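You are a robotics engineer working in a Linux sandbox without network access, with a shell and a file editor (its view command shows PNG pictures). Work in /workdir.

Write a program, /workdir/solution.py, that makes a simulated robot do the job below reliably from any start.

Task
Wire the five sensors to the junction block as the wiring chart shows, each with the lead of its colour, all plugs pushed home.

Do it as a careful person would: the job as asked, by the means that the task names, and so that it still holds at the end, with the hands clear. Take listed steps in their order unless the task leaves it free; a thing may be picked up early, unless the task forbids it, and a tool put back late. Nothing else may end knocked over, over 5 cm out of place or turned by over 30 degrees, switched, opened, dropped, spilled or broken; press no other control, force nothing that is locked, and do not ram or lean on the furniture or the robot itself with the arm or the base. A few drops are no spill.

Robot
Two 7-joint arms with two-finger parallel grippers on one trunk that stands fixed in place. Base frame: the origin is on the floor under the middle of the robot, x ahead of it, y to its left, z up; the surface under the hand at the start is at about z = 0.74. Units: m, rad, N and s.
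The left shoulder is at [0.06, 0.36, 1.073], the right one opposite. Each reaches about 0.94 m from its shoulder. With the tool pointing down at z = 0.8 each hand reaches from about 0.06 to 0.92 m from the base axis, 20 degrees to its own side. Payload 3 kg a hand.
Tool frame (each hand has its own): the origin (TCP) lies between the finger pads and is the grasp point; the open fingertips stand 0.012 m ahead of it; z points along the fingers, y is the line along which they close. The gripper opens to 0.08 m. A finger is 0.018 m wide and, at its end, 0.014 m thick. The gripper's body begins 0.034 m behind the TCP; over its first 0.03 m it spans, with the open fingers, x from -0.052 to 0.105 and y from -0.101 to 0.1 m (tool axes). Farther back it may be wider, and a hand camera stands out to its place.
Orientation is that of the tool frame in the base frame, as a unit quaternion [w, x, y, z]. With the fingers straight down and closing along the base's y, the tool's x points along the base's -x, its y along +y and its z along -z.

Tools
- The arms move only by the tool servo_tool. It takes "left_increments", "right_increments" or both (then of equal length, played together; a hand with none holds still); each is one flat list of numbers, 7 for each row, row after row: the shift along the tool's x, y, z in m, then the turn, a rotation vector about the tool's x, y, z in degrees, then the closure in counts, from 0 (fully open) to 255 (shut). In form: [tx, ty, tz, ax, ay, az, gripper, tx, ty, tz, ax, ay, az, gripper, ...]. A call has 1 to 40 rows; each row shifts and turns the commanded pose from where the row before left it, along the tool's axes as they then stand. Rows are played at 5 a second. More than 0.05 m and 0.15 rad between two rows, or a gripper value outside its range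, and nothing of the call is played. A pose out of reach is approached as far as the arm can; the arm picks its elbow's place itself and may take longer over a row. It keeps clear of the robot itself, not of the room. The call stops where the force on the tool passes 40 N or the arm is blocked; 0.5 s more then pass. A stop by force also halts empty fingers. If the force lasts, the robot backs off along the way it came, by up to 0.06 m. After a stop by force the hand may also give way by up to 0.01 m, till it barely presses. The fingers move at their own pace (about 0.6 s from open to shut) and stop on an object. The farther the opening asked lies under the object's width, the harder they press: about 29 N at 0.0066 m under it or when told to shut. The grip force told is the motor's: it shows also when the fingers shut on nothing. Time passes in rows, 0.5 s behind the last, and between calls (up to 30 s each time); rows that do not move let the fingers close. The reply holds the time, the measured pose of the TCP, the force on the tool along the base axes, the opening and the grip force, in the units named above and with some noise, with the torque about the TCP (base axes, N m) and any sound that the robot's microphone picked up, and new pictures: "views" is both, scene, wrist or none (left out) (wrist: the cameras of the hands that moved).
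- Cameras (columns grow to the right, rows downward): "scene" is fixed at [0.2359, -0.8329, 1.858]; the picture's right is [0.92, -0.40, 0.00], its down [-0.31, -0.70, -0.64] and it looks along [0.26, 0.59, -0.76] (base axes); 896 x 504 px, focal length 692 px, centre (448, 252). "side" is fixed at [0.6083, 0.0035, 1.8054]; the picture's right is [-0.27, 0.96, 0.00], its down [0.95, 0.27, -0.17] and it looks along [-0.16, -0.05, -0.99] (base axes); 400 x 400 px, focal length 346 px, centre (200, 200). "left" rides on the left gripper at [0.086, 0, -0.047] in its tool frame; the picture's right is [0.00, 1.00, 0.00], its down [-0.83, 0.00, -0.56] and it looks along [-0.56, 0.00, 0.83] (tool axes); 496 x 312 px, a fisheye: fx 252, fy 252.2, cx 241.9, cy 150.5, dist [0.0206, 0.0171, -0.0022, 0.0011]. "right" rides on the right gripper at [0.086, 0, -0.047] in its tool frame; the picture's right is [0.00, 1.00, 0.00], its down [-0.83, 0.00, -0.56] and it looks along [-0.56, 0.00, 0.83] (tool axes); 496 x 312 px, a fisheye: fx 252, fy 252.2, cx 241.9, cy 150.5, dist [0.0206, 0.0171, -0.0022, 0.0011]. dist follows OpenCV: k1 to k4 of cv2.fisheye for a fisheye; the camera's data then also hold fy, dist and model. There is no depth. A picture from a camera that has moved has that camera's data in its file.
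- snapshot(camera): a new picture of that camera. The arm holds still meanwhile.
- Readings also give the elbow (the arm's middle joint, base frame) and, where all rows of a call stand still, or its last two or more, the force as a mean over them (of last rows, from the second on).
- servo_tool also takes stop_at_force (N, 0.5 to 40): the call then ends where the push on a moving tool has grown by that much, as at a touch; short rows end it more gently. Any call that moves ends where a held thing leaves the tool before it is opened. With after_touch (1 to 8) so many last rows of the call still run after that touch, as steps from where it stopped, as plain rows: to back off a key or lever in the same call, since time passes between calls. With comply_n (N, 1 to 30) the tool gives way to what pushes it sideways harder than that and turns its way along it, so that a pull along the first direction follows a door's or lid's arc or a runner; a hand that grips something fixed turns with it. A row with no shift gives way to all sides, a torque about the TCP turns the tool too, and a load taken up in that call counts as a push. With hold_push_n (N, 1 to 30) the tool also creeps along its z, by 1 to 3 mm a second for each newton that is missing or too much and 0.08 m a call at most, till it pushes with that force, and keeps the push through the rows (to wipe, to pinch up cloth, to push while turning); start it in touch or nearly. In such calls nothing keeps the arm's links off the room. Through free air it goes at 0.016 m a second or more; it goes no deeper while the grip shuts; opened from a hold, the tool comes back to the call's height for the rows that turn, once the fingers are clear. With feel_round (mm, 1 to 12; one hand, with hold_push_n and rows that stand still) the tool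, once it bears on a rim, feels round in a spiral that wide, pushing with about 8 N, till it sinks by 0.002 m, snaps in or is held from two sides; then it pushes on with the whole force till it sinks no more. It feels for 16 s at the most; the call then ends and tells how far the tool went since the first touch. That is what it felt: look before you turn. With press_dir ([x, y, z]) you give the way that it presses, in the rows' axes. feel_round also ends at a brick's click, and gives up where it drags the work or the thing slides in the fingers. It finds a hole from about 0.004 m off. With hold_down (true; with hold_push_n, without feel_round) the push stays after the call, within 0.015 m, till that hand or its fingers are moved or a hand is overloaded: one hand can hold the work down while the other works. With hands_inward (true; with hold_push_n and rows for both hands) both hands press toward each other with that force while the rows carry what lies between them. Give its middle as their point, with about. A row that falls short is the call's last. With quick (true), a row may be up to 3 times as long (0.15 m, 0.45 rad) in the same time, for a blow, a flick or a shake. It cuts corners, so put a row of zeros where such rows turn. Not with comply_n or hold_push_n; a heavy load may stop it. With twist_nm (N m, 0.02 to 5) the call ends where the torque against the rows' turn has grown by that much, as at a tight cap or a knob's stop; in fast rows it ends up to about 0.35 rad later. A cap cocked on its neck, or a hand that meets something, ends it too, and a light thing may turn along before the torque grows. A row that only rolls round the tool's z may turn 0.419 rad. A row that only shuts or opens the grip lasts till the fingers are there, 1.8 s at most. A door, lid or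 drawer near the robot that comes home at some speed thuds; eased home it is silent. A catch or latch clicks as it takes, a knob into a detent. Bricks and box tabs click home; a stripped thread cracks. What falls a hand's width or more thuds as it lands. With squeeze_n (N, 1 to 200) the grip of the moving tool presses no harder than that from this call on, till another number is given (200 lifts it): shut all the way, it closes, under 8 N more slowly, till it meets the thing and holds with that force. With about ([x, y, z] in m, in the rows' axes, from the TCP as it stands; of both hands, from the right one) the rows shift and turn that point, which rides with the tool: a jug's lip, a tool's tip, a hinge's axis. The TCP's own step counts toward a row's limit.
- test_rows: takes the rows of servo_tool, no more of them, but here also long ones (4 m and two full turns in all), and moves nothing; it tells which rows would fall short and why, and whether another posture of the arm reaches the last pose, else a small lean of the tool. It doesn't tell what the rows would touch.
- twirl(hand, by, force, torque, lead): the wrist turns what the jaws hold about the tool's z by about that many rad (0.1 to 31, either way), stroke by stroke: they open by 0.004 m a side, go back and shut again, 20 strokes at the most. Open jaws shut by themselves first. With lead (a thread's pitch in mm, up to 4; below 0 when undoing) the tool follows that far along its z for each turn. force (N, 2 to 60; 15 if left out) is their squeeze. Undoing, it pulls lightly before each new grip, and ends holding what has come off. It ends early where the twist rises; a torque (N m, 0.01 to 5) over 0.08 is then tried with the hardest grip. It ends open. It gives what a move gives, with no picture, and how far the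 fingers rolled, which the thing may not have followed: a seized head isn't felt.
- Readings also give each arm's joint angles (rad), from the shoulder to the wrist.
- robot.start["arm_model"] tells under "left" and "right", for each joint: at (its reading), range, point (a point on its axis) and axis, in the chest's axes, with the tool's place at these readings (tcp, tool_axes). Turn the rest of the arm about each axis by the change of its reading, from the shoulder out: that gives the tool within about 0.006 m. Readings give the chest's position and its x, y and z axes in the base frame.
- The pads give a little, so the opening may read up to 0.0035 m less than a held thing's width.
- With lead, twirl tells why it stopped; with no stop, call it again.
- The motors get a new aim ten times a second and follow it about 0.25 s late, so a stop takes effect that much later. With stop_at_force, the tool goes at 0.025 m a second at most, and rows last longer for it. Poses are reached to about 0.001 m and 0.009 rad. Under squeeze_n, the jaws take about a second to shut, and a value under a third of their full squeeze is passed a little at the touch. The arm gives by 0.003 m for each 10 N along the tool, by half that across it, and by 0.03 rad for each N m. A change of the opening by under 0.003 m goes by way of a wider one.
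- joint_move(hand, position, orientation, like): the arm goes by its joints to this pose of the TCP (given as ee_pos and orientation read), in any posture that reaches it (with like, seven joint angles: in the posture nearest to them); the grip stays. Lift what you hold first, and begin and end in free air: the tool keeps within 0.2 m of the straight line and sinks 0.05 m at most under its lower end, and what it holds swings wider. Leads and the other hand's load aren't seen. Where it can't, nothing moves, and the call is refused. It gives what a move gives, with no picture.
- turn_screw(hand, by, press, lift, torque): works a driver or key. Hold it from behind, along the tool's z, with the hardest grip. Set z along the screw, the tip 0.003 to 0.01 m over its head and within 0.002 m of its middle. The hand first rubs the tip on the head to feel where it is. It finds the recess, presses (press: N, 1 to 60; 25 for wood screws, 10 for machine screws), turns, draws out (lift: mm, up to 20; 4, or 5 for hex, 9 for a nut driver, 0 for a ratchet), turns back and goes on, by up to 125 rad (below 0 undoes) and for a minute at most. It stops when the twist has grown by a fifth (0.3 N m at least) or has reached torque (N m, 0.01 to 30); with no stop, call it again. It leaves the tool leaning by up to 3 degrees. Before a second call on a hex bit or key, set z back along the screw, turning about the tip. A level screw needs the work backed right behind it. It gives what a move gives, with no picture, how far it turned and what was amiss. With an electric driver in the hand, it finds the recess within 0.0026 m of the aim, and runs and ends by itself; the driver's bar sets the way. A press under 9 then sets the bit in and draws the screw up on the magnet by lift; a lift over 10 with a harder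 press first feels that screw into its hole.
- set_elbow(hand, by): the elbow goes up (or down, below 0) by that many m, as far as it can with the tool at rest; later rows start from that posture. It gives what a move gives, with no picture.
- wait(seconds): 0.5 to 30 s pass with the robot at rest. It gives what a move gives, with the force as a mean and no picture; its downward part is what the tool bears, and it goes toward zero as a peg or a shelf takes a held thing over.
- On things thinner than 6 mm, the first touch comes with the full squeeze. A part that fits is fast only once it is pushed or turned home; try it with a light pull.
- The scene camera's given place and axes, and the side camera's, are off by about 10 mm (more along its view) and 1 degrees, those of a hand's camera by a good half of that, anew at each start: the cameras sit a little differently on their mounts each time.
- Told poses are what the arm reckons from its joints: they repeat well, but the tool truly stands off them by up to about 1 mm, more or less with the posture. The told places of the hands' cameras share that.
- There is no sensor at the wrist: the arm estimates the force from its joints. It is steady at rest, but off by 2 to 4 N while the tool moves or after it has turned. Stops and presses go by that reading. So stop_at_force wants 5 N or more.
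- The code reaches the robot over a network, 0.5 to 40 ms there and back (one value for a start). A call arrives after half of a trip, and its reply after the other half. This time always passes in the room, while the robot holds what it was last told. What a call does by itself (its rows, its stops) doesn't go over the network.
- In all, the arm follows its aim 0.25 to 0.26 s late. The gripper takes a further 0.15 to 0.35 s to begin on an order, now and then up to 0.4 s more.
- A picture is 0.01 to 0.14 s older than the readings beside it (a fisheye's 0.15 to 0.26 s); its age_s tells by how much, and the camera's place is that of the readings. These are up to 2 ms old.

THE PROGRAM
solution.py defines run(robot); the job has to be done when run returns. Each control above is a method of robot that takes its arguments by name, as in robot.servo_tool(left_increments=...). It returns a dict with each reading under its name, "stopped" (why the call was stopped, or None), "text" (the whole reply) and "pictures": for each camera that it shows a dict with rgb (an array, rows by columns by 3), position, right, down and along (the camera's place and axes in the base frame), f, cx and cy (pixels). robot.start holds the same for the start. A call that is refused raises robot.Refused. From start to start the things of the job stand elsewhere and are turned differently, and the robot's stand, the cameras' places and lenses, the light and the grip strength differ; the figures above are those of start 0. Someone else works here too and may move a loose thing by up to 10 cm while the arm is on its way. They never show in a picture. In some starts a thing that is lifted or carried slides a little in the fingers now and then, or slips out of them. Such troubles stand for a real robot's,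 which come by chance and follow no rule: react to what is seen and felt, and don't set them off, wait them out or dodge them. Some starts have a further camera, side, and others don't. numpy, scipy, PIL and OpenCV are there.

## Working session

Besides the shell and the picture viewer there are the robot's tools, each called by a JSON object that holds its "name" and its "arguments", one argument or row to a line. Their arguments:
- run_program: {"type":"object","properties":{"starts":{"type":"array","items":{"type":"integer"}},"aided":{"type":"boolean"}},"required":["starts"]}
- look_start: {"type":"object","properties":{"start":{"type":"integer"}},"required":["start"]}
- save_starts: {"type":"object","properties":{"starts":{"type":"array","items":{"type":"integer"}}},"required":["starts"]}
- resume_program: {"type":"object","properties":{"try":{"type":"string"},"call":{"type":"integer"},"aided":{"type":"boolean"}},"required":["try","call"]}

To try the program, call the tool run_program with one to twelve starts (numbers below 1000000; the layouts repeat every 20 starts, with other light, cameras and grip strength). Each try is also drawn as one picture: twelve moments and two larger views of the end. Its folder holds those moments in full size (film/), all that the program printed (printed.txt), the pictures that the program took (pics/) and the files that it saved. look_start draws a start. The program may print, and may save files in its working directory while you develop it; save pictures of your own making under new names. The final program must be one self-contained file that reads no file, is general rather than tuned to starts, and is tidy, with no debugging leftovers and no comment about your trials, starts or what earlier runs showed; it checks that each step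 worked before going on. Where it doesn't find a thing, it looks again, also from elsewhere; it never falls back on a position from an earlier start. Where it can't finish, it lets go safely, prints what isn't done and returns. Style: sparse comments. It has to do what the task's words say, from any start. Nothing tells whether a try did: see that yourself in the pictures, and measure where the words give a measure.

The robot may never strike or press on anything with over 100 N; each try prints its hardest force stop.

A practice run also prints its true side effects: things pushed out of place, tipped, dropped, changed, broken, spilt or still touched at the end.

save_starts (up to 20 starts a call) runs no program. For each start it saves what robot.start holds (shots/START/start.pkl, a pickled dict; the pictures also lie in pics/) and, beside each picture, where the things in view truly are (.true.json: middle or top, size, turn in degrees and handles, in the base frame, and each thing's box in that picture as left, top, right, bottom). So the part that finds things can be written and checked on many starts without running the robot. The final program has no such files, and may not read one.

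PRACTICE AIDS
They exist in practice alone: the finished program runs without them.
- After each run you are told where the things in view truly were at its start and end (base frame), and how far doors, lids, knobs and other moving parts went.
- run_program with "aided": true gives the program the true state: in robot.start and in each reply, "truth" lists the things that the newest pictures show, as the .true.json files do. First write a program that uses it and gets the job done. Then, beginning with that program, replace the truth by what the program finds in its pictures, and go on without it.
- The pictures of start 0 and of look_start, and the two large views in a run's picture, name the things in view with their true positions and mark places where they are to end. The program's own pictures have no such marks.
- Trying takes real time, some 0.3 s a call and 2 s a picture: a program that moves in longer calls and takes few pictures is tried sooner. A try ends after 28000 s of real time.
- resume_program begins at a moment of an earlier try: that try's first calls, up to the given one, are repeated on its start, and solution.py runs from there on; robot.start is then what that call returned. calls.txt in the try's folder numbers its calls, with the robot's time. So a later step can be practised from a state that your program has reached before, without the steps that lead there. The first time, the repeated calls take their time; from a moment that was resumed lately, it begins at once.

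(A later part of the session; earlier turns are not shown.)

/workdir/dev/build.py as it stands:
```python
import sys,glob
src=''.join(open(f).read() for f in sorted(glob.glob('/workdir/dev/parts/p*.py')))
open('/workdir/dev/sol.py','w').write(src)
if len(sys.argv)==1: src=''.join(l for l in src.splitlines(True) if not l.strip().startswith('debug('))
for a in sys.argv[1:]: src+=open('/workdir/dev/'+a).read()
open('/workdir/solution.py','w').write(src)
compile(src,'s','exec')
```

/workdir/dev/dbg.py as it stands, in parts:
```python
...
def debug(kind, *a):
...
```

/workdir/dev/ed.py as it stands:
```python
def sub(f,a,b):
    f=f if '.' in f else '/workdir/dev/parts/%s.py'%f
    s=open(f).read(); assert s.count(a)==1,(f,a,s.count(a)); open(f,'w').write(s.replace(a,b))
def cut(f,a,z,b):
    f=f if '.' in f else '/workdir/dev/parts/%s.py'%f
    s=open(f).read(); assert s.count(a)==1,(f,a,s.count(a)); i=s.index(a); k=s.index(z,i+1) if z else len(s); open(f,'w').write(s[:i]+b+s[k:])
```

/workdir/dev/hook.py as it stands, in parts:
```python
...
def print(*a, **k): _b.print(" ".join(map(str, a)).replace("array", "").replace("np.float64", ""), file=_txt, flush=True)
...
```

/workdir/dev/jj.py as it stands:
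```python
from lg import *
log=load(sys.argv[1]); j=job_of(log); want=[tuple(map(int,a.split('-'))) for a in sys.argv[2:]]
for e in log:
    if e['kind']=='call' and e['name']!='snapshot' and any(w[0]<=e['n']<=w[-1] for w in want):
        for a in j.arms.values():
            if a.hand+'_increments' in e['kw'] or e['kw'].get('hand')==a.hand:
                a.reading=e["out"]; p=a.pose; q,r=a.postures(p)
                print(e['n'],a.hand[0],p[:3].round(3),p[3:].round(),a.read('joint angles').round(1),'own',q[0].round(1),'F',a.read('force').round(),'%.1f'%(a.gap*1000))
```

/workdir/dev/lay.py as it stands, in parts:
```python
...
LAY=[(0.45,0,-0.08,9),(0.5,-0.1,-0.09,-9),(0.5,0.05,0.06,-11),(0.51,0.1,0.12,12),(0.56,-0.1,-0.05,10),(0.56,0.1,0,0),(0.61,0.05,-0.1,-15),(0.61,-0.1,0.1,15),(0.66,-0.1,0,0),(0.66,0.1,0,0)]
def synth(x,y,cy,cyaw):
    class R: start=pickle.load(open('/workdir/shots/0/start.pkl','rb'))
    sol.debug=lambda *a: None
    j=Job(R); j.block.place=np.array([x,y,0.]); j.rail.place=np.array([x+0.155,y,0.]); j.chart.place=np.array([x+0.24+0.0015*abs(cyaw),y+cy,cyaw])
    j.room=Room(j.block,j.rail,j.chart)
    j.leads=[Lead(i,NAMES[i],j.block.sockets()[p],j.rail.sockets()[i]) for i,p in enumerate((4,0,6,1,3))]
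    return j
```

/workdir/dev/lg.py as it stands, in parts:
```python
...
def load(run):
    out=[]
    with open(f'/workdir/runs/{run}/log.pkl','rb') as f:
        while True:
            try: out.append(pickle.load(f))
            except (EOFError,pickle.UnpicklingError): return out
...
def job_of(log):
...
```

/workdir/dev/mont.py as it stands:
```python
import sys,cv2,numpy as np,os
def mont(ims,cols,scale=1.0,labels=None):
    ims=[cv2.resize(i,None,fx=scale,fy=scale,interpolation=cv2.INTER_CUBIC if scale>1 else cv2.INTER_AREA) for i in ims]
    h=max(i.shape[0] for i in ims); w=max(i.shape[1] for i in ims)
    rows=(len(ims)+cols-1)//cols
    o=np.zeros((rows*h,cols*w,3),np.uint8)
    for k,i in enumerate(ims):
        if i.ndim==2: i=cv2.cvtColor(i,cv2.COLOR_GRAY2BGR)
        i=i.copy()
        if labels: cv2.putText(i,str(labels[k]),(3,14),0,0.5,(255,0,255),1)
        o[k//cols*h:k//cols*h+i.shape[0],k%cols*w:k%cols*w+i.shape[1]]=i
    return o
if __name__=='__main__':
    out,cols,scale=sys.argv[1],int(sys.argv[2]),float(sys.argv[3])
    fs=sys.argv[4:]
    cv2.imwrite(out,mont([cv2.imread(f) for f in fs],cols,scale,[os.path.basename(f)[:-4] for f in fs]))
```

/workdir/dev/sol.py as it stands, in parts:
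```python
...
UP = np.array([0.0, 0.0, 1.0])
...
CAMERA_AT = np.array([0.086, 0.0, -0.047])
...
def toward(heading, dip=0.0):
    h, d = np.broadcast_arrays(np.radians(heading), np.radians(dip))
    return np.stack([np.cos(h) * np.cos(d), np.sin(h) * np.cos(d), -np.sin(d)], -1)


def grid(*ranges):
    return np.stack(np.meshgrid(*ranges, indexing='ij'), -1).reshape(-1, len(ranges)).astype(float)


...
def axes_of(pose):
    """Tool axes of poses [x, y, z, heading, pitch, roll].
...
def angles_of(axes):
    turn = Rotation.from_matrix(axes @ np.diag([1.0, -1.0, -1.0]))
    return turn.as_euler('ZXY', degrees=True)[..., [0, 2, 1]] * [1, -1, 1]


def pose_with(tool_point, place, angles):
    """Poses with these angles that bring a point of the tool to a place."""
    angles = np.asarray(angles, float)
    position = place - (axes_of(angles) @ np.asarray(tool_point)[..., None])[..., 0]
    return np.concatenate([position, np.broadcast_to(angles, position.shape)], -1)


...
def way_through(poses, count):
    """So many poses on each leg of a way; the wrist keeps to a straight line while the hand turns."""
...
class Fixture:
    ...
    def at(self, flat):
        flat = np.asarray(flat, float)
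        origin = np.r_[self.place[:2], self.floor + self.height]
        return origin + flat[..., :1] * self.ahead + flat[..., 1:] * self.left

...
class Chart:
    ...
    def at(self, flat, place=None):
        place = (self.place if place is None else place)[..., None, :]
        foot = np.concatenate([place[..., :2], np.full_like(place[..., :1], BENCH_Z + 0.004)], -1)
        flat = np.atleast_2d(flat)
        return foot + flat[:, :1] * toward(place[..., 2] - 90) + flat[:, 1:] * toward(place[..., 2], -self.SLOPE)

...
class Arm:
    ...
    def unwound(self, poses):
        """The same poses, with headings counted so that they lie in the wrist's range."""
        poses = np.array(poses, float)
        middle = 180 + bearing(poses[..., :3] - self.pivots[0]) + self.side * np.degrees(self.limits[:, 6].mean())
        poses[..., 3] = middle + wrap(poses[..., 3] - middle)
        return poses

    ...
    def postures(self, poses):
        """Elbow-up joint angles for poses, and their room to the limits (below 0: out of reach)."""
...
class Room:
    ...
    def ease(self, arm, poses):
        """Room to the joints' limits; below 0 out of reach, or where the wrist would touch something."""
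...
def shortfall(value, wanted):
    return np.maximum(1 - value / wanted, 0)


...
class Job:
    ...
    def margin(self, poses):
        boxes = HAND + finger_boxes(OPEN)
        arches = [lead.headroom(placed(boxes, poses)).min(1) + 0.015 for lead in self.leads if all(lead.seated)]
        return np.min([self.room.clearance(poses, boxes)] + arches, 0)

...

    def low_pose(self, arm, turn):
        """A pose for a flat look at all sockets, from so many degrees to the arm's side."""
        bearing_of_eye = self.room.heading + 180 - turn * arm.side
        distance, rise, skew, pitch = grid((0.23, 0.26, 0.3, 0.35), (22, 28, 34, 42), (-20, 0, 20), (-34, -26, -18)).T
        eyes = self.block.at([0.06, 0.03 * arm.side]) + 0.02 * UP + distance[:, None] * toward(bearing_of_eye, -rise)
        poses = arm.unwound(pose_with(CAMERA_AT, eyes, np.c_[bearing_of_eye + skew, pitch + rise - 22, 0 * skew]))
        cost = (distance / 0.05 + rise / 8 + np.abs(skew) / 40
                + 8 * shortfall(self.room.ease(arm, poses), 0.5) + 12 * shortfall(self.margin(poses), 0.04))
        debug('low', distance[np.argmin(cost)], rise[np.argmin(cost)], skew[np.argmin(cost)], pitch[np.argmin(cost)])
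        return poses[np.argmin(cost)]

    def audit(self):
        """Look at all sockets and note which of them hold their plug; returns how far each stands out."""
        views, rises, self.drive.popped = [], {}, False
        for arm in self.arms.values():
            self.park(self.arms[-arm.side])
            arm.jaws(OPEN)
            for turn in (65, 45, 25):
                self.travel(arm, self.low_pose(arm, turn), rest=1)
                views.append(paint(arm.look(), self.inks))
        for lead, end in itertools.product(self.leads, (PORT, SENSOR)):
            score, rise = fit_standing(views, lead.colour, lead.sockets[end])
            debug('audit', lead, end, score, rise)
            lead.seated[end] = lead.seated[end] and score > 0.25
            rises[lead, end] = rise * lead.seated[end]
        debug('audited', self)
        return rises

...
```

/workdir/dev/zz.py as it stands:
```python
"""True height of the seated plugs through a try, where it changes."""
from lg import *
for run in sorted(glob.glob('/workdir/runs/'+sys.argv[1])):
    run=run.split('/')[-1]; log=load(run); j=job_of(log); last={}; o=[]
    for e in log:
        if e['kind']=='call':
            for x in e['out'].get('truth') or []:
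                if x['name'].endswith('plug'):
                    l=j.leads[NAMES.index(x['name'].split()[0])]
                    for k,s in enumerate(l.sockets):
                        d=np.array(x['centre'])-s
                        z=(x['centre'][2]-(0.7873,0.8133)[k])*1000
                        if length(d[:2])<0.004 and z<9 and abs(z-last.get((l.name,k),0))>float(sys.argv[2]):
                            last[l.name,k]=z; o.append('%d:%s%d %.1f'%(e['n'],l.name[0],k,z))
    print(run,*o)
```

```bash
cd /workdir/dev && cat > e.py <<'EOF'
from ed import *
cut('p7','''    def low_pose(self''','''    def audit(self''','''    def low_pose(self, arm, turn):
        """A pose for a flat look at all sockets, from so many degrees to the arm's side."""
        heading = self.room.heading + 180 - turn * arm.side
        distance, rise, roll = grid((0.24, 0.27, 0.3, 0.34), (18, 25, 32, 42), np.arange(-90, 91, 15)).T
        back = toward(heading, -rise)
        axes = Rotation.from_rotvec(back * roll[:, None], degrees=True).as_matrix() @ axes_of(grid([heading], rise - 50, [0]))
        eyes = self.block.at([0.06, 0]) + 0.025 * UP + distance[:, None] * back
        poses = arm.unwound(pose_with(CAMERA_AT, eyes, angles_of(axes)))
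        cost = (distance / 0.05 + rise / 10 + np.abs(roll) / 60
                + 8 * shortfall(self.room.ease(arm, poses), 0.45) + 12 * shortfall(self.margin(poses), 0.02))
        debug('low', distance[np.argmin(cost)], rise[np.argmin(cost)], roll[np.argmin(cost)])
        return poses[np.argmin(cost)]

''')
EOF
python3 e.py && python3 build.py && cat > t.py <<'EOF'
from lay import *
for l in LAY:
    j=synth(*l)
    for x in j.leads: x.seated=[True,True]
    for a in j.arms.values():
        o=[]; prev=a.rest
        for t in (65,40,15):
            sol.debug=lambda k,*x: o.append('%.2f %d %d'%x)
            p=j.low_pose(a,t); q,r=a.postures(p)
            o.append('%s q56 %.1f %.1f way %.2f m %.2f |'%(p[3:].round().astype(int),q[0,4],q[0,5],a.postures(way_through([prev,p],8))[1].min(),j.margin(p[None])[0])); prev=p
        print(l[:2],a.hand[0],*o,'%.2f'%a.postures(way_through([prev,a.rest],8))[1].min())
EOF
python3 t.py
```

```text
(0.45, 0) r 0.34 18 -60 [217 -17 -55] q56 1.0 1.2 way 0.52 m 0.03 | 0.30 42 15 [230  -7  11] q56 -0.3 0.6 way 0.31 m 0.02 | 0.27 18 60 [223 -17  55] q56 -1.2 1.1 way 0.39 m 0.02 | 0.12
(0.45, 0) l 0.34 18 60 [143 -17  55] q56 1.0 1.2 way 0.52 m 0.03 | 0.30 42 -15 [130  -7 -11] q56 -0.3 0.6 way 0.31 m 0.02 | 0.27 18 -45 [148 -25 -42] q56 -1.2 0.9 way 0.39 m 0.02 | 0.12
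(0.5, -0.1) r 0.34 18 -30 [235 -29 -28] q56 0.9 0.9 way 0.51 m 0.03 | 0.30 18 -90 [130  40 -72] q56 1.4 1.3 way 0.35 m 0.02 | 0.27 18 75 [244   1  67] q56 -1.5 1.1 way -1.00 m 0.02 | 0.18
(0.5, -0.1) l 0.34 18 15 [120 -31  14] q56 1.2 0.5 way 0.44 m 0.03 | 0.30 18 -45 [123 -25 -42] q56 -1.8 0.6 way 0.10 m 0.02 | 0.27 18 -45 [148 -25 -42] q56 -1.1 0.9 way 0.52 m 0.02 | 0.23
(0.5, 0.05) r 0.34 18 -15 [240 -31 -14] q56 1.2 0.5 way 0.42 m 0.02 | 0.30 18 30 [230 -29  28] q56 -1.9 0.3 way 0.10 m 0.03 | 0.27 18 15 [200 -31  14] q56 -1.3 0.4 way 0.44 m 0.02 | 0.19
(0.5, 0.05) l 0.34 18 30 [125 -29  28] q56 1.0 0.9 way 0.49 m 0.03 | 0.30 42 -15 [130  -7 -11] q56 -0.3 0.5 way 0.35 m 0.02 | 0.27 18 -45 [148 -25 -42] q56 -1.4 0.8 way 0.39 m 0.02 | 0.18
(0.51, 0.1) r 0.34 18 -15 [240 -31 -14] q56 1.2 0.5 way 0.46 m 0.02 | 0.30 18 30 [230 -29  28] q56 -1.8 0.4 way 0.10 m 0.03 | 0.27 18 15 [200 -31  14] q56 -1.1 0.5 way 0.45 m 0.02 | 0.24
(0.51, 0.1) l 0.34 18 30 [125 -29  28] q56 0.9 1.0 way 0.54 m 0.03 | 0.34 42 45 [174   2  32] q56 0.7 0.9 way 0.45 m 0.04 | 0.27 18 -75 [116   1 -67] q56 -1.5 1.1 way 0.15 m 0.03 | 0.20
(0.56, -0.1) r 0.34 18 0 [245 -32   0] q56 1.1 0.5 way 0.47 m 0.03 | 0.30 18 -45 [203 -25 -42] q56 1.4 0.8 way 0.45 m 0.02 | 0.27 18 30 [205 -29  28] q56 -1.6 0.5 way 0.10 m 0.02 | 0.25
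(0.56, -0.1) l 0.34 18 15 [120 -31  14] q56 1.1 0.5 way 0.58 m 0.03 | 0.30 18 -45 [123 -25 -42] q56 -1.8 0.5 way 0.10 m 0.02 | 0.27 18 -45 [148 -25 -42] q56 -1.1 0.8 way 0.60 m 0.02 | 0.32
(0.56, 0.1) r 0.34 18 -15 [240 -31 -14] q56 1.1 0.5 way 0.58 m 0.02 | 0.30 18 -45 [203 -25 -42] q56 1.8 0.5 way 0.59 m 0.02 | 0.27 18 15 [200 -31  14] q56 -1.1 0.4 way 0.10 m 0.02 | 0.31
(0.56, 0.1) l 0.34 18 0 [115 -32   0] q56 1.1 0.5 way 0.47 m 0.03 | 0.34 18 75 [189   1  67] q56 1.3 1.2 way 0.42 m 0.05 | 0.27 18 -45 [148 -25 -42] q56 -1.6 0.7 way 0.10 m 0.02 | 0.27
(0.61, 0.05) r 0.34 18 0 [245 -32   0] q56 1.1 0.4 way 0.47 m 0.03 | 0.30 18 -45 [203 -25 -42] q56 1.6 0.6 way 0.47 m 0.02 | 0.27 18 15 [200 -31  14] q56 -1.2 0.3 way 0.10 m 0.02 | 0.32
(0.61, 0.05) l 0.34 18 0 [115 -32   0] q56 1.1 0.5 way 0.59 m 0.03 | 0.30 18 -45 [123 -25 -42] q56 -2.3 0.4 way 0.06 m 0.02 | 0.27 18 -45 [148 -25 -42] q56 -1.5 0.7 way 0.48 m 0.02 | 0.35
(0.61, -0.1) r 0.34 18 0 [245 -32   0] q56 1.0 0.6 way 0.62 m 0.03 | 0.30 18 -45 [203 -25 -42] q56 1.3 0.8 way 0.60 m 0.02 | 0.27 18 -45 [178 -25 -42] q56 2.1 0.4 way 0.54 m 0.02 | 0.45
(0.61, -0.1) l 0.34 18 15 [120 -31  14] q56 1.0 0.6 way 0.65 m 0.03 | 0.30 18 -45 [123 -25 -42] q56 -1.8 0.4 way 0.10 m 0.02 | 0.27 18 -45 [148 -25 -42] q56 -1.1 0.8 way 0.51 m 0.02 | 0.39
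(0.66, -0.1) r 0.34 18 0 [245 -32   0] q56 0.9 0.6 way 0.67 m 0.03 | 0.30 18 -45 [203 -25 -42] q56 1.3 0.8 way 0.67 m 0.02 | 0.27 18 -45 [178 -25 -42] q56 2.0 0.4 way 0.50 m 0.02 | 0.50
(0.66, -0.1) l 0.34 18 0 [115 -32   0] q56 0.9 0.3 way 0.44 m 0.03 | 0.30 18 -60 [112 -17 -55] q56 -1.9 0.5 way 0.10 m 0.03 | 0.27 18 -45 [148 -25 -42] q56 -1.1 0.8 way 0.63 m 0.02 | 0.45
(0.66, 0.1) r 0.34 18 0 [245 -32   0] q56 0.9 0.3 way 0.44 m 0.03 | 0.30 18 -45 [203 -25 -42] q56 1.5 0.5 way 0.44 m 0.02 | 0.27 18 15 [200 -31  14] q56 -0.9 0.3 way 0.10 m 0.02 | 0.36
(0.66, 0.1) l 0.34 18 0 [115 -32   0] q56 0.9 0.6 way 0.67 m 0.03 | 0.34 18 15 [145 -31  14] q56 1.3 0.4 way 0.51 m 0.04 | 0.27 18 -45 [148 -25 -42] q56 -1.6 0.6 way 0.10 m 0.02 | 0.33
```

```bash
cd /workdir/dev && cat > e.py <<'EOF'
from ed import *
sub('p7','np.arange(-90, 91, 15)).T','np.arange(0, 61, 15) * arm.side).T')
sub('p7','for turn in (65, 45, 25):','for turn in (80, 62, 44):')
sub('p7','(0.24, 0.27, 0.3, 0.34), (18, 25, 32, 42)','(0.28, 0.3, 0.32, 0.34), (18, 24, 32)')
sub('p7','self.room.ease(arm, poses), 0.45)','self.room.ease(arm, poses), 0.35)')
EOF
python3 e.py && python3 build.py && sed -i 's/(65,40,15)/(80,62,44)/' t.py && python3 t.py | awk 'NR<=12 || NR>18'
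```

```text
(0.45, 0) r 0.34 18 -60 [232 -17 -55] q56 0.8 1.4 way 0.85 m 0.01 | 0.34 18 -45 [225 -25 -42] q56 1.1 1.0 way 0.38 m 0.03 | 0.30 18 -60 [196 -17 -55] q56 1.7 0.9 way 0.26 m 0.02 | 0.26
(0.45, 0) l 0.34 18 0 [100 -32   0] q56 1.1 0.6 way 0.38 m 0.02 | 0.34 18 45 [135 -25  42] q56 1.1 1.0 way 0.37 m 0.03 | 0.32 18 15 [141 -31  14] q56 1.9 0.2 way 0.18 m 0.02 | 0.10
(0.5, -0.1) r 0.34 18 -60 [232 -17 -55] q56 0.6 1.5 way 1.06 m 0.01 | 0.34 18 -15 [237 -31 -14] q56 1.0 0.7 way 0.34 m 0.03 | 0.30 18 -60 [196 -17 -55] q56 1.3 1.0 way 0.34 m 0.02 | 0.38
(0.5, -0.1) l 0.34 18 0 [100 -32   0] q56 1.1 0.5 way 0.53 m 0.02 | 0.34 18 15 [123 -31  14] q56 1.3 0.4 way 0.47 m 0.03 | 0.32 18 30 [146 -29  28] q56 1.8 0.4 way 0.46 m 0.02 | 0.31
(0.5, 0.05) r 0.34 18 -60 [232 -17 -55] q56 0.8 1.3 way 0.97 m 0.01 | 0.34 18 0 [242 -32   0] q56 1.5 0.3 way 0.37 m 0.03 | 0.32 18 -30 [214 -29 -28] q56 1.7 0.4 way 0.37 m 0.03 | 0.30
(0.5, 0.05) l 0.34 18 0 [100 -32   0] q56 1.0 0.7 way 0.52 m 0.02 | 0.34 18 15 [123 -31  14] q56 1.1 0.6 way 0.34 m 0.03 | 0.32 18 60 [164 -17  55] q56 1.4 1.0 way 0.32 m 0.03 | 0.33
(0.51, 0.1) r 0.34 18 -60 [232 -17 -55] q56 0.9 1.3 way 0.96 m 0.01 | 0.34 18 -15 [237 -31 -14] q56 1.3 0.4 way 0.50 m 0.03 | 0.32 18 -30 [214 -29 -28] q56 1.8 0.4 way 0.47 m 0.03 | 0.33
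(0.51, 0.1) l 0.34 18 0 [100 -32   0] q56 0.9 0.7 way 0.56 m 0.02 | 0.34 18 15 [123 -31  14] q56 1.0 0.7 way 0.37 m 0.03 | 0.32 18 60 [164 -17  55] q56 1.3 1.1 way 0.36 m 0.03 | 0.37
(0.56, -0.1) r 0.34 18 -60 [232 -17 -55] q56 0.6 1.6 way 1.04 m 0.01 | 0.34 18 0 [242 -32   0] q56 1.2 0.5 way 0.43 m 0.03 | 0.32 18 -15 [219 -31 -14] q56 1.4 0.4 way 0.35 m 0.03 | 0.34
(0.56, -0.1) l 0.34 18 0 [100 -32   0] q56 1.0 0.5 way 0.62 m 0.02 | 0.34 18 15 [123 -31  14] q56 1.2 0.5 way 0.57 m 0.03 | 0.32 18 30 [146 -29  28] q56 1.6 0.4 way 0.48 m 0.02 | 0.45
(0.56, 0.1) r 0.34 18 -60 [232 -17 -55] q56 0.8 1.4 way 1.03 m 0.01 | 0.34 18 -15 [237 -31 -14] q56 1.2 0.5 way 0.57 m 0.03 | 0.32 18 -30 [214 -29 -28] q56 1.6 0.4 way 0.48 m 0.03 | 0.45
(0.56, 0.1) l 0.34 18 0 [100 -32   0] q56 0.8 0.7 way 0.71 m 0.02 | 0.34 18 0 [118 -32   0] q56 1.2 0.5 way 0.43 m 0.03 | 0.32 18 15 [141 -31  14] q56 1.4 0.4 way 0.35 m 0.02 | 0.34
(0.66, 0.1) r 0.34 18 -60 [232 -17 -55] q56 0.8 1.5 way 0.56 m 0.01 | 0.34 18 0 [242 -32   0] q56 1.0 0.3 way 0.39 m 0.03 | 0.32 18 -30 [214 -29 -28] q56 1.3 0.4 way 0.39 m 0.03 | 0.51
(0.66, 0.1) l 0.34 18 0 [100 -32   0] q56 0.7 0.8 way 0.91 m 0.02 | 0.34 18 0 [118 -32   0] q56 1.0 0.5 way 0.63 m 0.03 | 0.32 18 15 [141 -31  14] q56 1.2 0.5 way 0.55 m 0.02 | 0.55
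```

```bash
cd /workdir/dev && cat > e.py <<'EOF'
from ed import *
sub('p7','(0.28, 0.3, 0.32, 0.34), (18, 24, 32)','np.arange(0.3, 0.375, 0.01), (18, 26)')
sub('p7','12 * shortfall(self.margin(poses), 0.02))','12 * shortfall(self.margin(poses), 0.024))')
sub('p7',"""        debug('low', distance[np.argmin(cost)], rise[np.argmin(cost)], roll[np.argmin(cost)])
""",'')
EOF
python3 e.py && python3 build.py hook.py dbg.py
```

```text
(no output)
```

{"name": "run_program", "arguments": {
  "starts": [12,14,15,17,18,19],
  "aided": true
}}

```text
start 12: the program ran to its end; ended at 996 s after 507 calls; force stops 1, the hardest at 40 N; side effects: none; picture: runs/023_start12/film.png
truly, at the start (base frame, m): yellow lead middle [0.661, -0.364, 0.743]; yellow plug middle [0.698, -0.256, 0.747], turned 146.0 degrees; yellow plug middle [0.74, -0.281, 0.747], turned -29.0 degrees; orange lead middle [0.564, 0.229, 0.744]; orange plug middle [0.542, 0.116, 0.747], turned 176.0 degrees; orange plug middle [0.567, 0.122, 0.747], turned -10.0 degrees; green lead middle [0.719, 0.265, 0.743]; green plug middle [0.699, 0.153, 0.747], turned 178.0 degrees; green plug middle [0.747, 0.154, 0.747], turned 168.0 degrees; purple lead middle [0.488, -0.379, 0.743]; purple plug middle [0.491, -0.265, 0.747], turned 164.0 degrees; purple plug middle [0.537, -0.276, 0.747], turned -11.0 degrees; black lead middle [0.617, 0.237, 0.744]; black plug middle [0.616, 0.125, 0.747], turned 8.0 degrees; black plug middle [0.661, 0.13, 0.747], turned 13.0 degrees
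truly, at the end (base frame, m): yellow lead middle [0.672, 0.05, 0.897]; yellow plug middle [0.762, 0.07, 0.813], turned -163.0 degrees; yellow plug middle [0.582, 0.022, 0.787], turned -28.0 degrees; orange lead middle [0.689, 0.024, 0.902]; orange plug middle [0.762, 0.01, 0.814], turned -140.0 degrees; orange plug middle [0.632, 0.022, 0.787], turned 54.0 degrees; green lead middle [0.682, -0.102, 0.881]; green plug middle [0.762, -0.05, 0.813], turned 122.0 degrees; green plug middle [0.582, -0.074, 0.787], turned 107.0 degrees; purple lead middle [0.729, -0.018, 0.865]; purple plug middle [0.762, -0.11, 0.813], turned 61.0 degrees; purple plug middle [0.633, -0.027, 0.788], turned -29.0 degrees; black lead middle [0.69, -0.165, 0.899]; black plug middle [0.762, -0.17, 0.813], turned -23.0 degrees; black plug middle [0.632, -0.122, 0.787], turned -176.0 degrees
506 t=992 seated 10 tries [0, 1, 0, 1, 0]

start 14: the program ran to its end; ended at 861 s after 447 calls; force stops 0; side effects: none; picture: runs/023_start14/film.png
truly, at the start (base frame, m): yellow lead middle [0.583, -0.387, 0.743]; yellow plug middle [0.544, -0.28, 0.747], turned -175.0 degrees; yellow plug middle [0.592, -0.273, 0.747], turned 10.0 degrees; orange lead middle [0.414, 0.249, 0.743]; orange plug middle [0.373, 0.142, 0.747], turned 167.0 degrees; orange plug middle [0.421, 0.135, 0.747], turned -6.0 degrees; green lead middle [0.696, 0.289, 0.743]; green plug middle [0.676, 0.176, 0.747], turned -13.0 degrees; green plug middle [0.722, 0.179, 0.747], turned 157.0 degrees; purple lead middle [0.467, -0.398, 0.743]; purple plug middle [0.428, -0.291, 0.747], turned -175.0 degrees; purple plug middle [0.475, -0.284, 0.747], turned 10.0 degrees; black lead middle [0.667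, 0.239, 0.745]; black plug middle [0.581, 0.166, 0.747], turned -39.0 degrees; black plug middle [0.618, 0.134, 0.747], turned -33.0 degrees
truly, at the end (base frame, m): yellow lead middle [0.57, 0.054, 0.896]; yellow plug middle [0.662, 0.07, 0.813], turned -166.0 degrees; yellow plug middle [0.482, 0.022, 0.787], turned -17.0 degrees; orange lead middle [0.591, -0.005, 0.9]; orange plug middle [0.532, 0.022, 0.787], turned -113.0 degrees; orange plug middle [0.662, 0.01, 0.813], turned 105.0 degrees; green lead middle [0.579, -0.092, 0.891]; green plug middle [0.482, -0.074, 0.787], turned -77.0 degrees; green plug middle [0.662, -0.05, 0.813], turned -93.0 degrees; purple lead middle [0.601, -0.038, 0.895]; purple plug middle [0.532, -0.026, 0.787], turned -74.0 degrees; purple plug middle [0.662, -0.11, 0.813], turned 59.0 degrees; black lead middle [0.618, -0.095, 0.83]; black plug middle [0.532, -0.122, 0.787], turned 129.0 degrees; black plug middle [0.662, -0.17, 0.813], turned -96.0 degrees
446 t=857 seated 10 tries [0, 0, 0, 0, 0]

start 15: the program ran to its end; ended at 808 s after 421 calls; force stops 0; side effects: none; picture: runs/023_start15/film.png
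truly, at the start (base frame, m): yellow lead middle [0.6, -0.275, 0.743]; yellow plug middle [0.627, -0.165, 0.747], turned 152.0 degrees; yellow plug middle [0.671, -0.184, 0.747], turned -25.0 degrees; orange lead middle [0.458, 0.282, 0.743]; orange plug middle [0.385, 0.194, 0.747], turned 149.0 degrees; orange plug middle [0.428, 0.172, 0.747], turned -24.0 degrees; green lead middle [0.687, 0.406, 0.743]; green plug middle [0.659, 0.295, 0.747], turned 174.0 degrees; green plug middle [0.706, 0.293, 0.747], turned 164.0 degrees; purple lead middle [0.566, -0.328, 0.745]; purple plug middle [0.498, -0.234, 0.747], turned 26.0 degrees; purple plug middle [0.544, -0.217, 0.747], turned 9.0 degrees; black lead middle [0.503, 0.338, 0.745]; black plug middle [0.483, 0.226, 0.747], turned -5.0 degrees; black plug middle [0.533, 0.227, 0.747], turned 4.0 degrees
truly, at the end (base frame, m): yellow lead middle [0.568, 0.161, 0.894]; yellow plug middle [0.662, 0.17, 0.813], turned -157.0 degrees; yellow plug middle [0.482, 0.122, 0.787], turned -12.0 degrees; orange lead middle [0.602, 0.061, 0.874]; orange plug middle [0.662, 0.11, 0.813], turned 114.0 degrees; orange plug middle [0.532, 0.122, 0.787], turned -176.0 degrees; green lead middle [0.58, 0.012, 0.892]; green plug middle [0.482, 0.026, 0.787], turned -70.0 degrees; green plug middle [0.662, 0.05, 0.813], turned -80.0 degrees; purple lead middle [0.613, 0.072, 0.885]; purple plug middle [0.532, 0.074, 0.787], turned -167.0 degrees; purple plug middle [0.662, -0.01, 0.813], turned 84.0 degrees; black lead middle [0.601, -0.039, 0.903]; black plug middle [0.662, -0.07, 0.813], turned -23.0 degrees; black plug middle [0.532, -0.021, 0.787], turned -152.0 degrees
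420 t=805 seated 10 tries [0, 0, 0, 0, 0]

start 17: the program ran to its end; ended at 892 s after 444 calls; force stops 0; side effects: none; picture: runs/023_start17/film.png
truly, at the start (base frame, m): yellow lead middle [0.566, -0.395, 0.743]; yellow plug middle [0.536, -0.285, 0.747], turned -180.0 degrees; yellow plug middle [0.584, -0.282, 0.747], turned 5.0 degrees; orange lead middle [0.308, 0.195, 0.743]; orange plug middle [0.351, 0.089, 0.747], turned -146.0 degrees; orange plug middle [0.39, 0.116, 0.747], turned -146.0 degrees; green lead middle [0.601, 0.276, 0.743]; green plug middle [0.617, 0.163, 0.747], turned -164.0 degrees; green plug middle [0.662, 0.18, 0.747], turned -174.0 degrees; purple lead middle [0.494, -0.408, 0.743]; purple plug middle [0.439, -0.308, 0.747], turned -166.0 degrees; purple plug middle [0.484, -0.294, 0.747], turned 19.0 degrees; black lead middle [0.503, 0.288, 0.743]; black plug middle [0.448, 0.187, 0.747], turned 159.0 degrees; black plug middle [0.494, 0.173, 0.747], turned 149.0 degrees; wiring chart middle [0.84, 0.068, 0.873], turned -92.0 degrees
truly, at the end (base frame, m): yellow lead middle [0.538, -0.001, 0.877]; yellow plug middle [0.432, 0.022, 0.787], turned -27.0 degrees; yellow plug middle [0.612, 0.07, 0.813], turned -125.0 degrees; orange lead middle [0.539, -0.034, 0.883]; orange plug middle [0.612, 0.01, 0.813], turned 44.0 degrees; orange plug middle [0.482, 0.022, 0.787], turned 169.0 degrees; green lead middle [0.537, -0.114, 0.866]; green plug middle [0.612, -0.05, 0.813], turned 68.0 degrees; green plug middle [0.432, -0.074, 0.787], turned -153.0 degrees; purple lead middle [0.552, -0.032, 0.89]; purple plug middle [0.482, -0.026, 0.787], turned -79.0 degrees; purple plug middle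 [0.612, -0.11, 0.813], turned 71.0 degrees; black lead middle [0.534, -0.179, 0.89]; black plug middle [0.612, -0.17, 0.813], turned -17.0 degrees; black plug middle [0.482, -0.122, 0.787], turned -173.0 degrees
443 t=888 seated 10 tries [1, 0, 0, 1, 0]

start 18: the program ran to its end; ended at 1261 s after 647 calls; force stops 0; side effects: none; picture: runs/023_start18/film.png
truly, at the start (base frame, m): yellow lead middle [0.588, -0.316, 0.743]; yellow plug middle [0.605, -0.203, 0.747], turned 157.0 degrees; yellow plug middle [0.65, -0.22, 0.747], turned -18.0 degrees; orange lead middle [0.401, 0.234, 0.744]; orange plug middle [0.375, 0.124, 0.747], turned 179.0 degrees; orange plug middle [0.415, 0.122, 0.747], turned 176.0 degrees; green lead middle [0.661, 0.328, 0.743]; green plug middle [0.635, 0.217, 0.747], turned 175.0 degrees; green plug middle [0.683, 0.215, 0.747], turned 165.0 degrees; purple lead middle [0.462, -0.32, 0.743]; purple plug middle [0.462, -0.206, 0.747], turned 165.0 degrees; purple plug middle [0.509, -0.216, 0.747], turned -10.0 degrees; black lead middle [0.438, 0.308, 0.743]; black plug middle [0.39, 0.203, 0.747], turned -7.0 degrees; black plug middle [0.448, 0.193, 0.747], turned 168.0 degrees; wiring chart middle [0.872, 0.037, 0.873], turned -84.0 degrees
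truly, at the end (base frame, m): yellow lead middle [0.591, 0.041, 0.846]; yellow plug middle [0.482, 0.071, 0.788], turned -10.0 degrees; yellow plug middle [0.662, 0.12, 0.813], turned -96.0 degrees; orange lead middle [0.59, 0.017, 0.836]; orange plug middle [0.532, 0.072, 0.787], turned -57.0 degrees; orange plug middle [0.662, 0.06, 0.813], turned -70.0 degrees; green lead middle [0.57, -0.043, 0.811]; green plug middle [0.662, 0.0, 0.813], turned 77.0 degrees; green plug middle [0.481, -0.024, 0.788], turned 116.0 degrees; purple lead middle [0.565, -0.024, 0.809]; purple plug middle [0.662, -0.06, 0.813], turned -94.0 degrees; purple plug middle [0.532, 0.024, 0.787], turned 35.0 degrees; black lead middle [0.616, -0.048, 0.802]; black plug middle [0.532, -0.072, 0.787], turned -171.0 degrees; black plug middle [0.662, -0.119, 0.814], turned -143.0 degrees
646 t=1257 seated 10 tries [0, 0, 0, 1, 0]

start 19: the program ran to its end; ended at 921 s after 467 calls; force stops 0; side effects: none; picture: runs/023_start19/film.png
truly, at the start (base frame, m): yellow lead middle [0.707, -0.295, 0.743]; yellow plug middle [0.651, -0.195, 0.747], turned -171.0 degrees; yellow plug middle [0.697, -0.181, 0.747], turned 20.0 degrees; orange lead middle [0.445, 0.275, 0.743]; orange plug middle [0.485, 0.169, 0.747], turned -147.0 degrees; orange plug middle [0.526, 0.195, 0.747], turned -147.0 degrees; green lead middle [0.756, 0.262, 0.743]; green plug middle [0.736, 0.15, 0.747], turned 178.0 degrees; green plug middle [0.784, 0.151, 0.747], turned 168.0 degrees; purple lead middle [0.648, -0.376, 0.743]; purple plug middle [0.636, -0.262, 0.747], turned 166.0 degrees; purple plug middle [0.686, -0.267, 0.747], turned -169.0 degrees; black lead middle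 [0.51, 0.238, 0.743]; black plug middle [0.541, 0.128, 0.747], turned -156.0 degrees; black plug middle [0.583, 0.151, 0.747], turned -169.0 degrees; wiring chart middle [0.918, -0.113, 0.873], turned -89.0 degrees
truly, at the end (base frame, m): yellow lead middle [0.685, 0.001, 0.875]; yellow plug middle [0.581, 0.022, 0.788], turned -8.0 degrees; yellow plug middle [0.762, 0.07, 0.813], turned -111.0 degrees; orange lead middle [0.695, -0.029, 0.886]; orange plug middle [0.762, 0.01, 0.813], turned 129.0 degrees; orange plug middle [0.632, 0.022, 0.787], turned 105.0 degrees; green lead middle [0.678, -0.089, 0.891]; green plug middle [0.582, -0.074, 0.787], turned -71.0 degrees; green plug middle [0.762, -0.05, 0.813], turned -49.0 degrees; purple lead middle [0.731, -0.02, 0.827]; purple plug middle [0.762, -0.109, 0.813], turned 145.0 degrees; purple plug middle [0.632, -0.026, 0.787], turned -13.0 degrees; black lead middle [0.689, -0.132, 0.903]; black plug middle [0.762, -0.17, 0.813], turned -53.0 degrees; black plug middle [0.632, -0.122, 0.787], turned 124.0 degrees
466 t=917 seated 10 tries [0, 0, 0, 0, 0]
```

```bash
cd /workdir/dev; cat q.py; python3 q.py '023_*'; python3 zz.py '023_*' 0.8
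```

```text
"""Only the unusual things of each try."""
import sys,re,glob,io,contextlib
from o import show
for p in sorted(glob.glob(f'/workdir/runs/{sys.argv[1]}/out.txt')):
    b=io.StringIO()
    with contextlib.redirect_stdout(b): show(p)
    for line in b.getvalue().splitlines():
        out=[]
        for l in line.split(' ; '):
            v=[float(x) for x in re.findall(r'-?\d[\d.]*(?:e-?\d+)?',l)]
            if '==' in l: l=re.sub(r' \[[^\]]*\] -?[01]\)',')',l); l=re.sub(r'== (\w)\w+',r'\1',l)
            if l.startswith('dang'): l='d' if v[0]>0.45 and v[2]<30 else l
            if l.startswith('c ['): l='c' if abs(v[0]+9)<6 and abs(v[1])<8 and abs(v[2]+7)<5 else 's' if v[2]<-30 and abs(v[0]+9)<25 else l
            if l.startswith('held') and v[0]>0.4 and -12<v[1]<-4 and 5<v[2]<13 and 38<v[3]<52 and 'ERR' not in l: continue
            if l.startswith('ins') and v[-1]<3: l=l[4]
            if l=='snap': l='+'
            if re.match('[LR] (ready|CABLE|PLUG)',l): l=re.sub(r' a-?\d+ g.*','',l)
            out.append(l)
        s=' '.join(out); s=re.sub(r'(?<=\b[dcsLR+]) (?=[dcsLR+]( |$))','',s)
        print(s[:int(sys.argv[2]) if len(sys.argv)>2 else 500],end=' || ' if 'END' not in s else '\n')
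023_start12  survey 0.11 0.50 0.92 0.94 at 0.61 -0.05 || 48 p (0.64) (0.63) R ready 0.0 dsdc thud | stopped in row 21 (left hand): the held thing left the tool SLIP @81 dsdcR+ L+ || 147 b (0.59) (0.58) L ready 7.5 dsdcR+ L+ || 217 g (0.57) L CABLE 0.13 12.2 re -1 -2 0 1.48 dc [-60 -51 44] [-12 -1 -51] dc swap dcL+ R+ || 301 o (0.59) (0.59) L PLUG 7.9 dsdsdc swap F8 dcL+ FORCEl40 EARLY @374 R+ || 400 y (0.59) (0.58) R ready 0.0 dsdcL+ R+ || 477 audit p1+ 0.60 2.8 RL again [0.1 -0.3 0.4] [-1.2 -0.2 0.8] 0.0078 again [-0.6 -2.6 -5.2] [-4.5 1.4 21.9] 0.0086 RL again [-0.8 -0.2 -0.2] [2.2 -1.2 -1.4] 0.0082 again [0.7 -0.5 -5.6] [-2.1 -0.2 22.3] 0.0091 || 506 audit g1+ 0.49 0.2 p0+ 0.49 -1.0 END 10 506 t=992 All five sensors are wired.
023_start14  survey 0.09 0.57 0.95 0.98 at 0.51 -0.05 || 50 p (0.66) (0.65) R ready 0.0 dang 0.44 s37 4@261 sdcR+ L+ || 120 b (0.67) (0.67) L PLUG 9.8 dsdc swap dcR+ L+ || 204 g (0.63) (0.62) L CABLE 0.06 7.5 dsdc swap dang 0.45 s47 14@160 cdcL+ R+ || 300 o (0.68) (0.67) L ready 0.0 dang 0.42 s32 13@90 sdcL+ R+ || 370 y (0.63) (0.61) R ready 0.0 dsdcL+ R+ || 446 audit  END 10 446 t=857 All five sensors are wired.
023_start15  survey 0.10 0.60 0.94 0.98 at 0.51 0.05 || 49 p (0.66) (0.66) R ready 0.0 dsdc held 0.46 a-8 u7 t44 ERR2 R+ L+ || 118 b (0.65) (0.60) L ready 3.0 dcR+ elbow L+ || 177 g (0.62) (0.61) L CABLE 0.08 8.2 dsdc swap dsdcL+ R+ || 274 o (0.66) (0.65) L ready 0.0 dsdcL+ R+ || 344 y (0.63 [120 -216 7] 2) (0.62) R ready 1.2 dsdcL+ R+ || 420 audit  END 10 420 t=805 All five sensors are wired.
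023_start17  survey 0.07 0.55 0.95 0.96 at 0.46 -0.05 || 48 p (0.65) (0.64) R ready 0.0 dsdc stopped in row 20 (left hand): the held thing left the tool SLIP @81 dcR+ L+ || 133 b (0.61) (0.61) L ready 0.0 dcR+ L+ || 190 g (0.60) (0.59) L ready 2.4 dsdc held 0.39 a-3 u9 t44 L+ R+ || 259 o (0.63) (0.62) L PLUG 4.1 dang 0.41 s44 3@193 sdc swap dcL+ held 0.54 a-8 u10 t38 R+ || 344 y (0.62) (0.62) R ready 0.0 dsdc held 0.49 a-7 u10 t35 L thud | stopped in row 13 (left hand): the held thing left the tool SLIP @384 dcL+ R+ || 443 audit p0+ 0.58 -2.0 END 10 443 t=888 All five sensors are wired.
023_start18  survey 0.10 0.57 0.95 0.98 at 0.51 -0.00 || 49 p (0.68) (0.67) R ready 0.0 dsdcR+ L+ || 119 b (0.73) (0.67) L CABLE 0.07 8.8 dsdc swap dcR+ L+ || 203 g (0.65) (0.64 [175 216 7] -2) L CABLE 0.04 7.3 dsdc swap dcL+ R+ || 287 o (0.68) (0.67) L CABLE 0.04 7.2 dsdc swap dsdcL+ R+ || 384 y (0.61) (0.60) R ready 1.4 dsd catch l [65 -48 5] 1.1 cL+ R+ || 460 audit p1+ 0.64 4.2 RL again [0.2 -0.8 0.9] [-0.2 -1 1.5] 0.0081 again [0.2 -1.9 -18.9] [-1.5 -3.1 4.5] 0.0042 pop || 481 audit p1+ 0.29 9.0 RL again [-0.9 0 0.4] [-1.2 -0.5 -0.3] 0.0 again [0.9 -1.1 -34.3] [-3.5 -1.9 12.9] 0.0 || 502 audit o1+ 0.61 -2.0 p1+ 0.17 3.4 ins R [290 -46] 21.3 ins L [-70 -46] 23.1 pop dang 0.43 s24 19@224 sdc ins L [170 -41] 8.4 + ins R [290 -47] 20.5 BADHOLD @555 ins L [170 -46] 8.3 pop swap dang 0.51 s1 41@131 c ins L [170 -46] 8.1 + held 0.37 a-6 u6 t60 ins R [235 -30] 7.0 + || 624 audit b0+ 0.43 6.2 RL again [-0.5 0.4 0.5] [0 0.9 2.3] 0.0103 again [-0.8 1.4 -10.2] [-2.7 -3.7 22.5] 0.0099 || 646 audit b0+ 0.45 -2.0 END 10 646 t=1257 All five sensors are wired.
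023_start19  survey 0.07 0.56 0.93 0.98 at 0.61 -0.05 || 48 p (0.67) (0.65) R PLUG 4.8 dc swap dcR+ held 0.42 a-8 u7 t36 ins L [200 -54] 4.7 + || 120 b (0.63) (0.60) L PLUG 6.0 re -1 0 -0 0.70 dc swap dcR+ L+ || 193 g (0.59) (0.57) L CABLE 0.09 8.8 dsdc swap dang 0.40 s33 15@156 sdsdc elbow L+ R+ || 304 o (0.62) (0.61) L CABLE 0.04 6.7 dsdc swap dcL+ R+ || 389 y (0.63) (0.62) R ready 1.5 dsdcL+ elbow R+ || 466 audit o1+ 0.64 -2.0 p1+ 0.63 -2.0 END 10 466 t=917 All five sensors are wired.
023_start12 374:p1 3.7 374:p0 2.7 483:p0 -0.3 484:p0 0.7 491:p1 -0.3
023_start14
023_start15
023_start17
023_start18 361:p1 4.7 361:p0 1.7 545:p1 -0.3 605:p0 -0.3
023_start19
```

```bash
cd /workdir/dev && python3 jj.py 023_start12 366-376 | grep ' l ' | cut -c1-170; python3 jj.py 023_start18 352-362 | grep ' l ' | cut -c1-170; cat > t.py <<'EOF'
from lg import *
ims=[];lab=[]
for run,lo,hi in (('023_start12',360,392),('023_start18',344,372),('020_start11',380,405)):
    log=load(run); j=job_of(log)
    for e in log:
        if e['kind']=='call' and e['name']=='snapshot' and lo<=e['n']<=hi and e['kw']['camera']=='scene':
            p=e['out']['pictures']['scene']; im=np.asarray(p['rgb'])[:,:,::-1].astype(np.uint8); d=j.block.at([0.1,0.03])+0.05*UP-p['position']
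            u,v=[int(p['f']*(d@p[k])/(d@p['along'])+p[o]) for k,o in (('right','cx'),('down','cy'))]
            ims.append(cv2.resize(cv2.getRectSubPix(np.ascontiguousarray(im),(150,130),(u,v)),None,fx=3.3,fy=3.3,interpolation=cv2.INTER_CUBIC)); lab.append('%s %d'%(run,e['n']))
cv2.imwrite('../v/a.png',mont(ims,3,1.0,lab))
EOF
python3 t.py
```

```text
366 l [0.733 0.071 0.979] [116. -46.   0.] [-0.5  0.8  1.   1.9 -0.   0.3 -1. ] own [ 0.1  0.5  0.3  1.8  1.   0.5 -1.6] F [-4. -0. -4.] 12.7
367 l [0.758 0.018 0.853] [115. -46.  -0.] [-0.3  1.1  0.8  1.6 -0.1  0.2 -1. ] own [ 0.1  0.9  0.5  1.6  0.9  0.3 -1.7] F [-3. -2. -4.] 12.7
368 l [0.757 0.018 0.834] [115. -46.   0.] [-0.3  1.1  0.8  1.6 -0.1  0.1 -1. ] own [ 0.1  0.9  0.5  1.5  0.9  0.3 -1.7] F [0. 2. 1.] 12.7
370 l [0.757 0.017 0.82 ] [117. -46.  -0.] [-0.2  1.1  0.8  1.6 -0.1  0.1 -1. ] own [ 0.   1.   0.6  1.5  0.8  0.2 -1.6] F [-0.  2. -1.] 13.1
371 l [0.758 0.017 0.82 ] [115. -45.  -0.] [-0.2  1.2  0.8  1.6 -0.1  0.1 -1. ] own [ 0.   1.   0.5  1.5  0.8  0.2 -1.7] F [-0. -0. -1.] 13.1
372 l [0.758 0.018 0.82 ] [115. -46.  -0.] [-0.2  1.2  0.8  1.6 -0.1  0.1 -1. ] own [ 0.   1.   0.5  1.5  0.8  0.2 -1.7] F [-0.  4.  0.] 26.0
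373 l [0.73  0.062 0.925] [114. -46.   1.] [-0.5  0.9  1.   1.9 -0.1  0.2 -1. ] own [ 0.1  0.6  0.3  1.8  1.1  0.4 -1.7] F [ -2. -10.  -7.] 24.3
374 l [0.725 0.058 0.959] [114. -46.   2.] [-0.5  0.9  1.   1.9 -0.1  0.3 -1. ] own [ 0.1  0.5  0.3  1.8  1.   0.5 -1.7] F [-1.  1. -0.] 26.0
376 l [0.701 0.108 1.086] [180.  18.  45.] [-0.4  0.7  0.9  1.4  0.3  1.4  0.1] own [ 0.1  0.6  0.1  1.3  0.7  1.5 -0.1] F [1. 4. 0.] 26.0
353 l [0.639 0.123 0.979] [110. -46.   0.] [ 0.   0.2  0.3  2.1  1.2  0.6 -1.9] own [ 0.1  0.2  0.2  2.1  1.2  0.6 -1.9] F [2. 4. 4.] 12.8
354 l [0.659 0.068 0.853] [110. -46.  -0.] [ 0.1  0.6  0.3  1.9  1.4  0.4 -2.2] own [-0.   0.6  0.5  1.9  1.3  0.3 -2.1] F [3. 7. 4.] 12.8
355 l [0.66  0.069 0.835] [110. -46.  -0.] [ 0.1  0.6  0.4  1.9  1.4  0.4 -2.2] own [-0.1  0.7  0.6  1.9  1.3  0.3 -2.2] F [-2. -2. -1.] 12.8
357 l [0.659 0.068 0.822] [110. -47.  -0.] [ 0.1  0.7  0.4  1.9  1.5  0.4 -2.3] own [-0.1  0.7  0.6  1.9  1.3  0.3 -2.2] F [-2. -2. -1.] 12.5
358 l [0.659 0.068 0.822] [110. -46.  -0.] [ 0.1  0.7  0.4  1.9  1.4  0.4 -2.2] own [-0.1  0.7  0.6  1.9  1.3  0.3 -2.2] F [-2. -2. -1.] 12.5
359 l [0.66  0.069 0.822] [110. -46.  -0.] [ 0.1  0.7  0.4  1.9  1.4  0.4 -2.2] own [-0.1  0.7  0.6  1.9  1.3  0.3 -2.2] F [-2. -2. -1.] 25.5
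360 l [0.636 0.113 0.925] [109. -46.   1.] [ 0.   0.4  0.3  2.1  1.3  0.5 -2. ] own [ 0.1  0.4  0.3  2.1  1.3  0.5 -2. ] F [ -4. -15.  -9.] 24.4
361 l [0.603 0.165 1.089] [181.  17.  44.] [-0.   0.2  0.2  1.8  0.8  1.4 -0.2] own [ 0.   0.2  0.1  1.8  0.8  1.4 -0.2] F [-2. -2. -3.] 25.5
```

View /workdir/v/a.png

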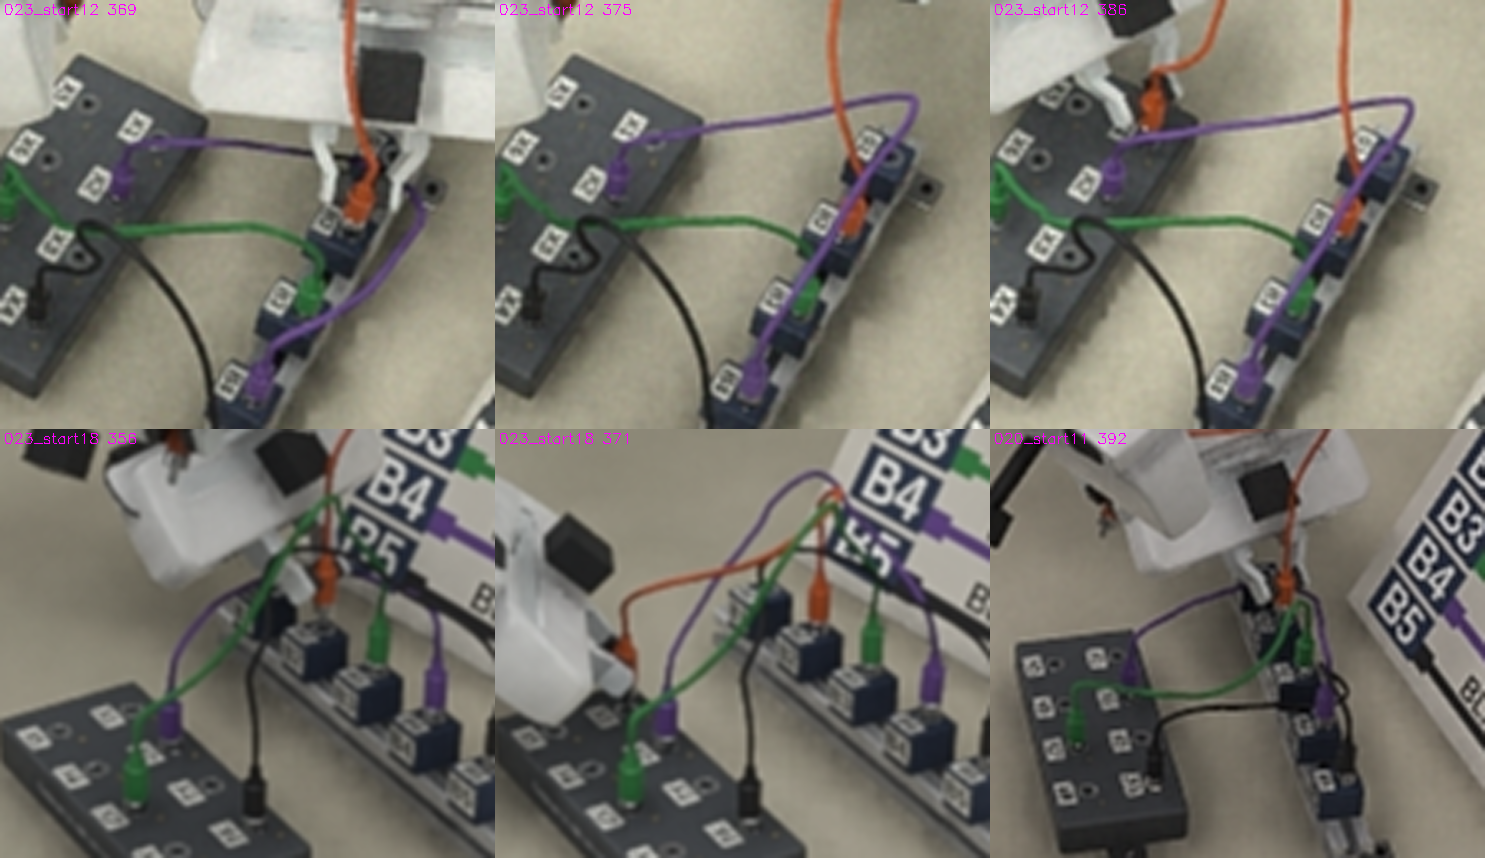

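```bash
cd /workdir/dev && python3 mkres.py 023_start12 00333 'home = L.pose
L.look()
L.jaws(LOOSE, 2)
for back, up in ((0, 0), (0.015, 0.001), (0.03, 0.002), (0.05, 0.003), (0.065, 0.026), (0.08, 0.05)):
    L.move(drawn_back(home, back, up), speed=0.08); L.look(); robot.snapshot(camera="scene"); print(back, L.read("force"), L.gap)'
```

```text
(no output)
```

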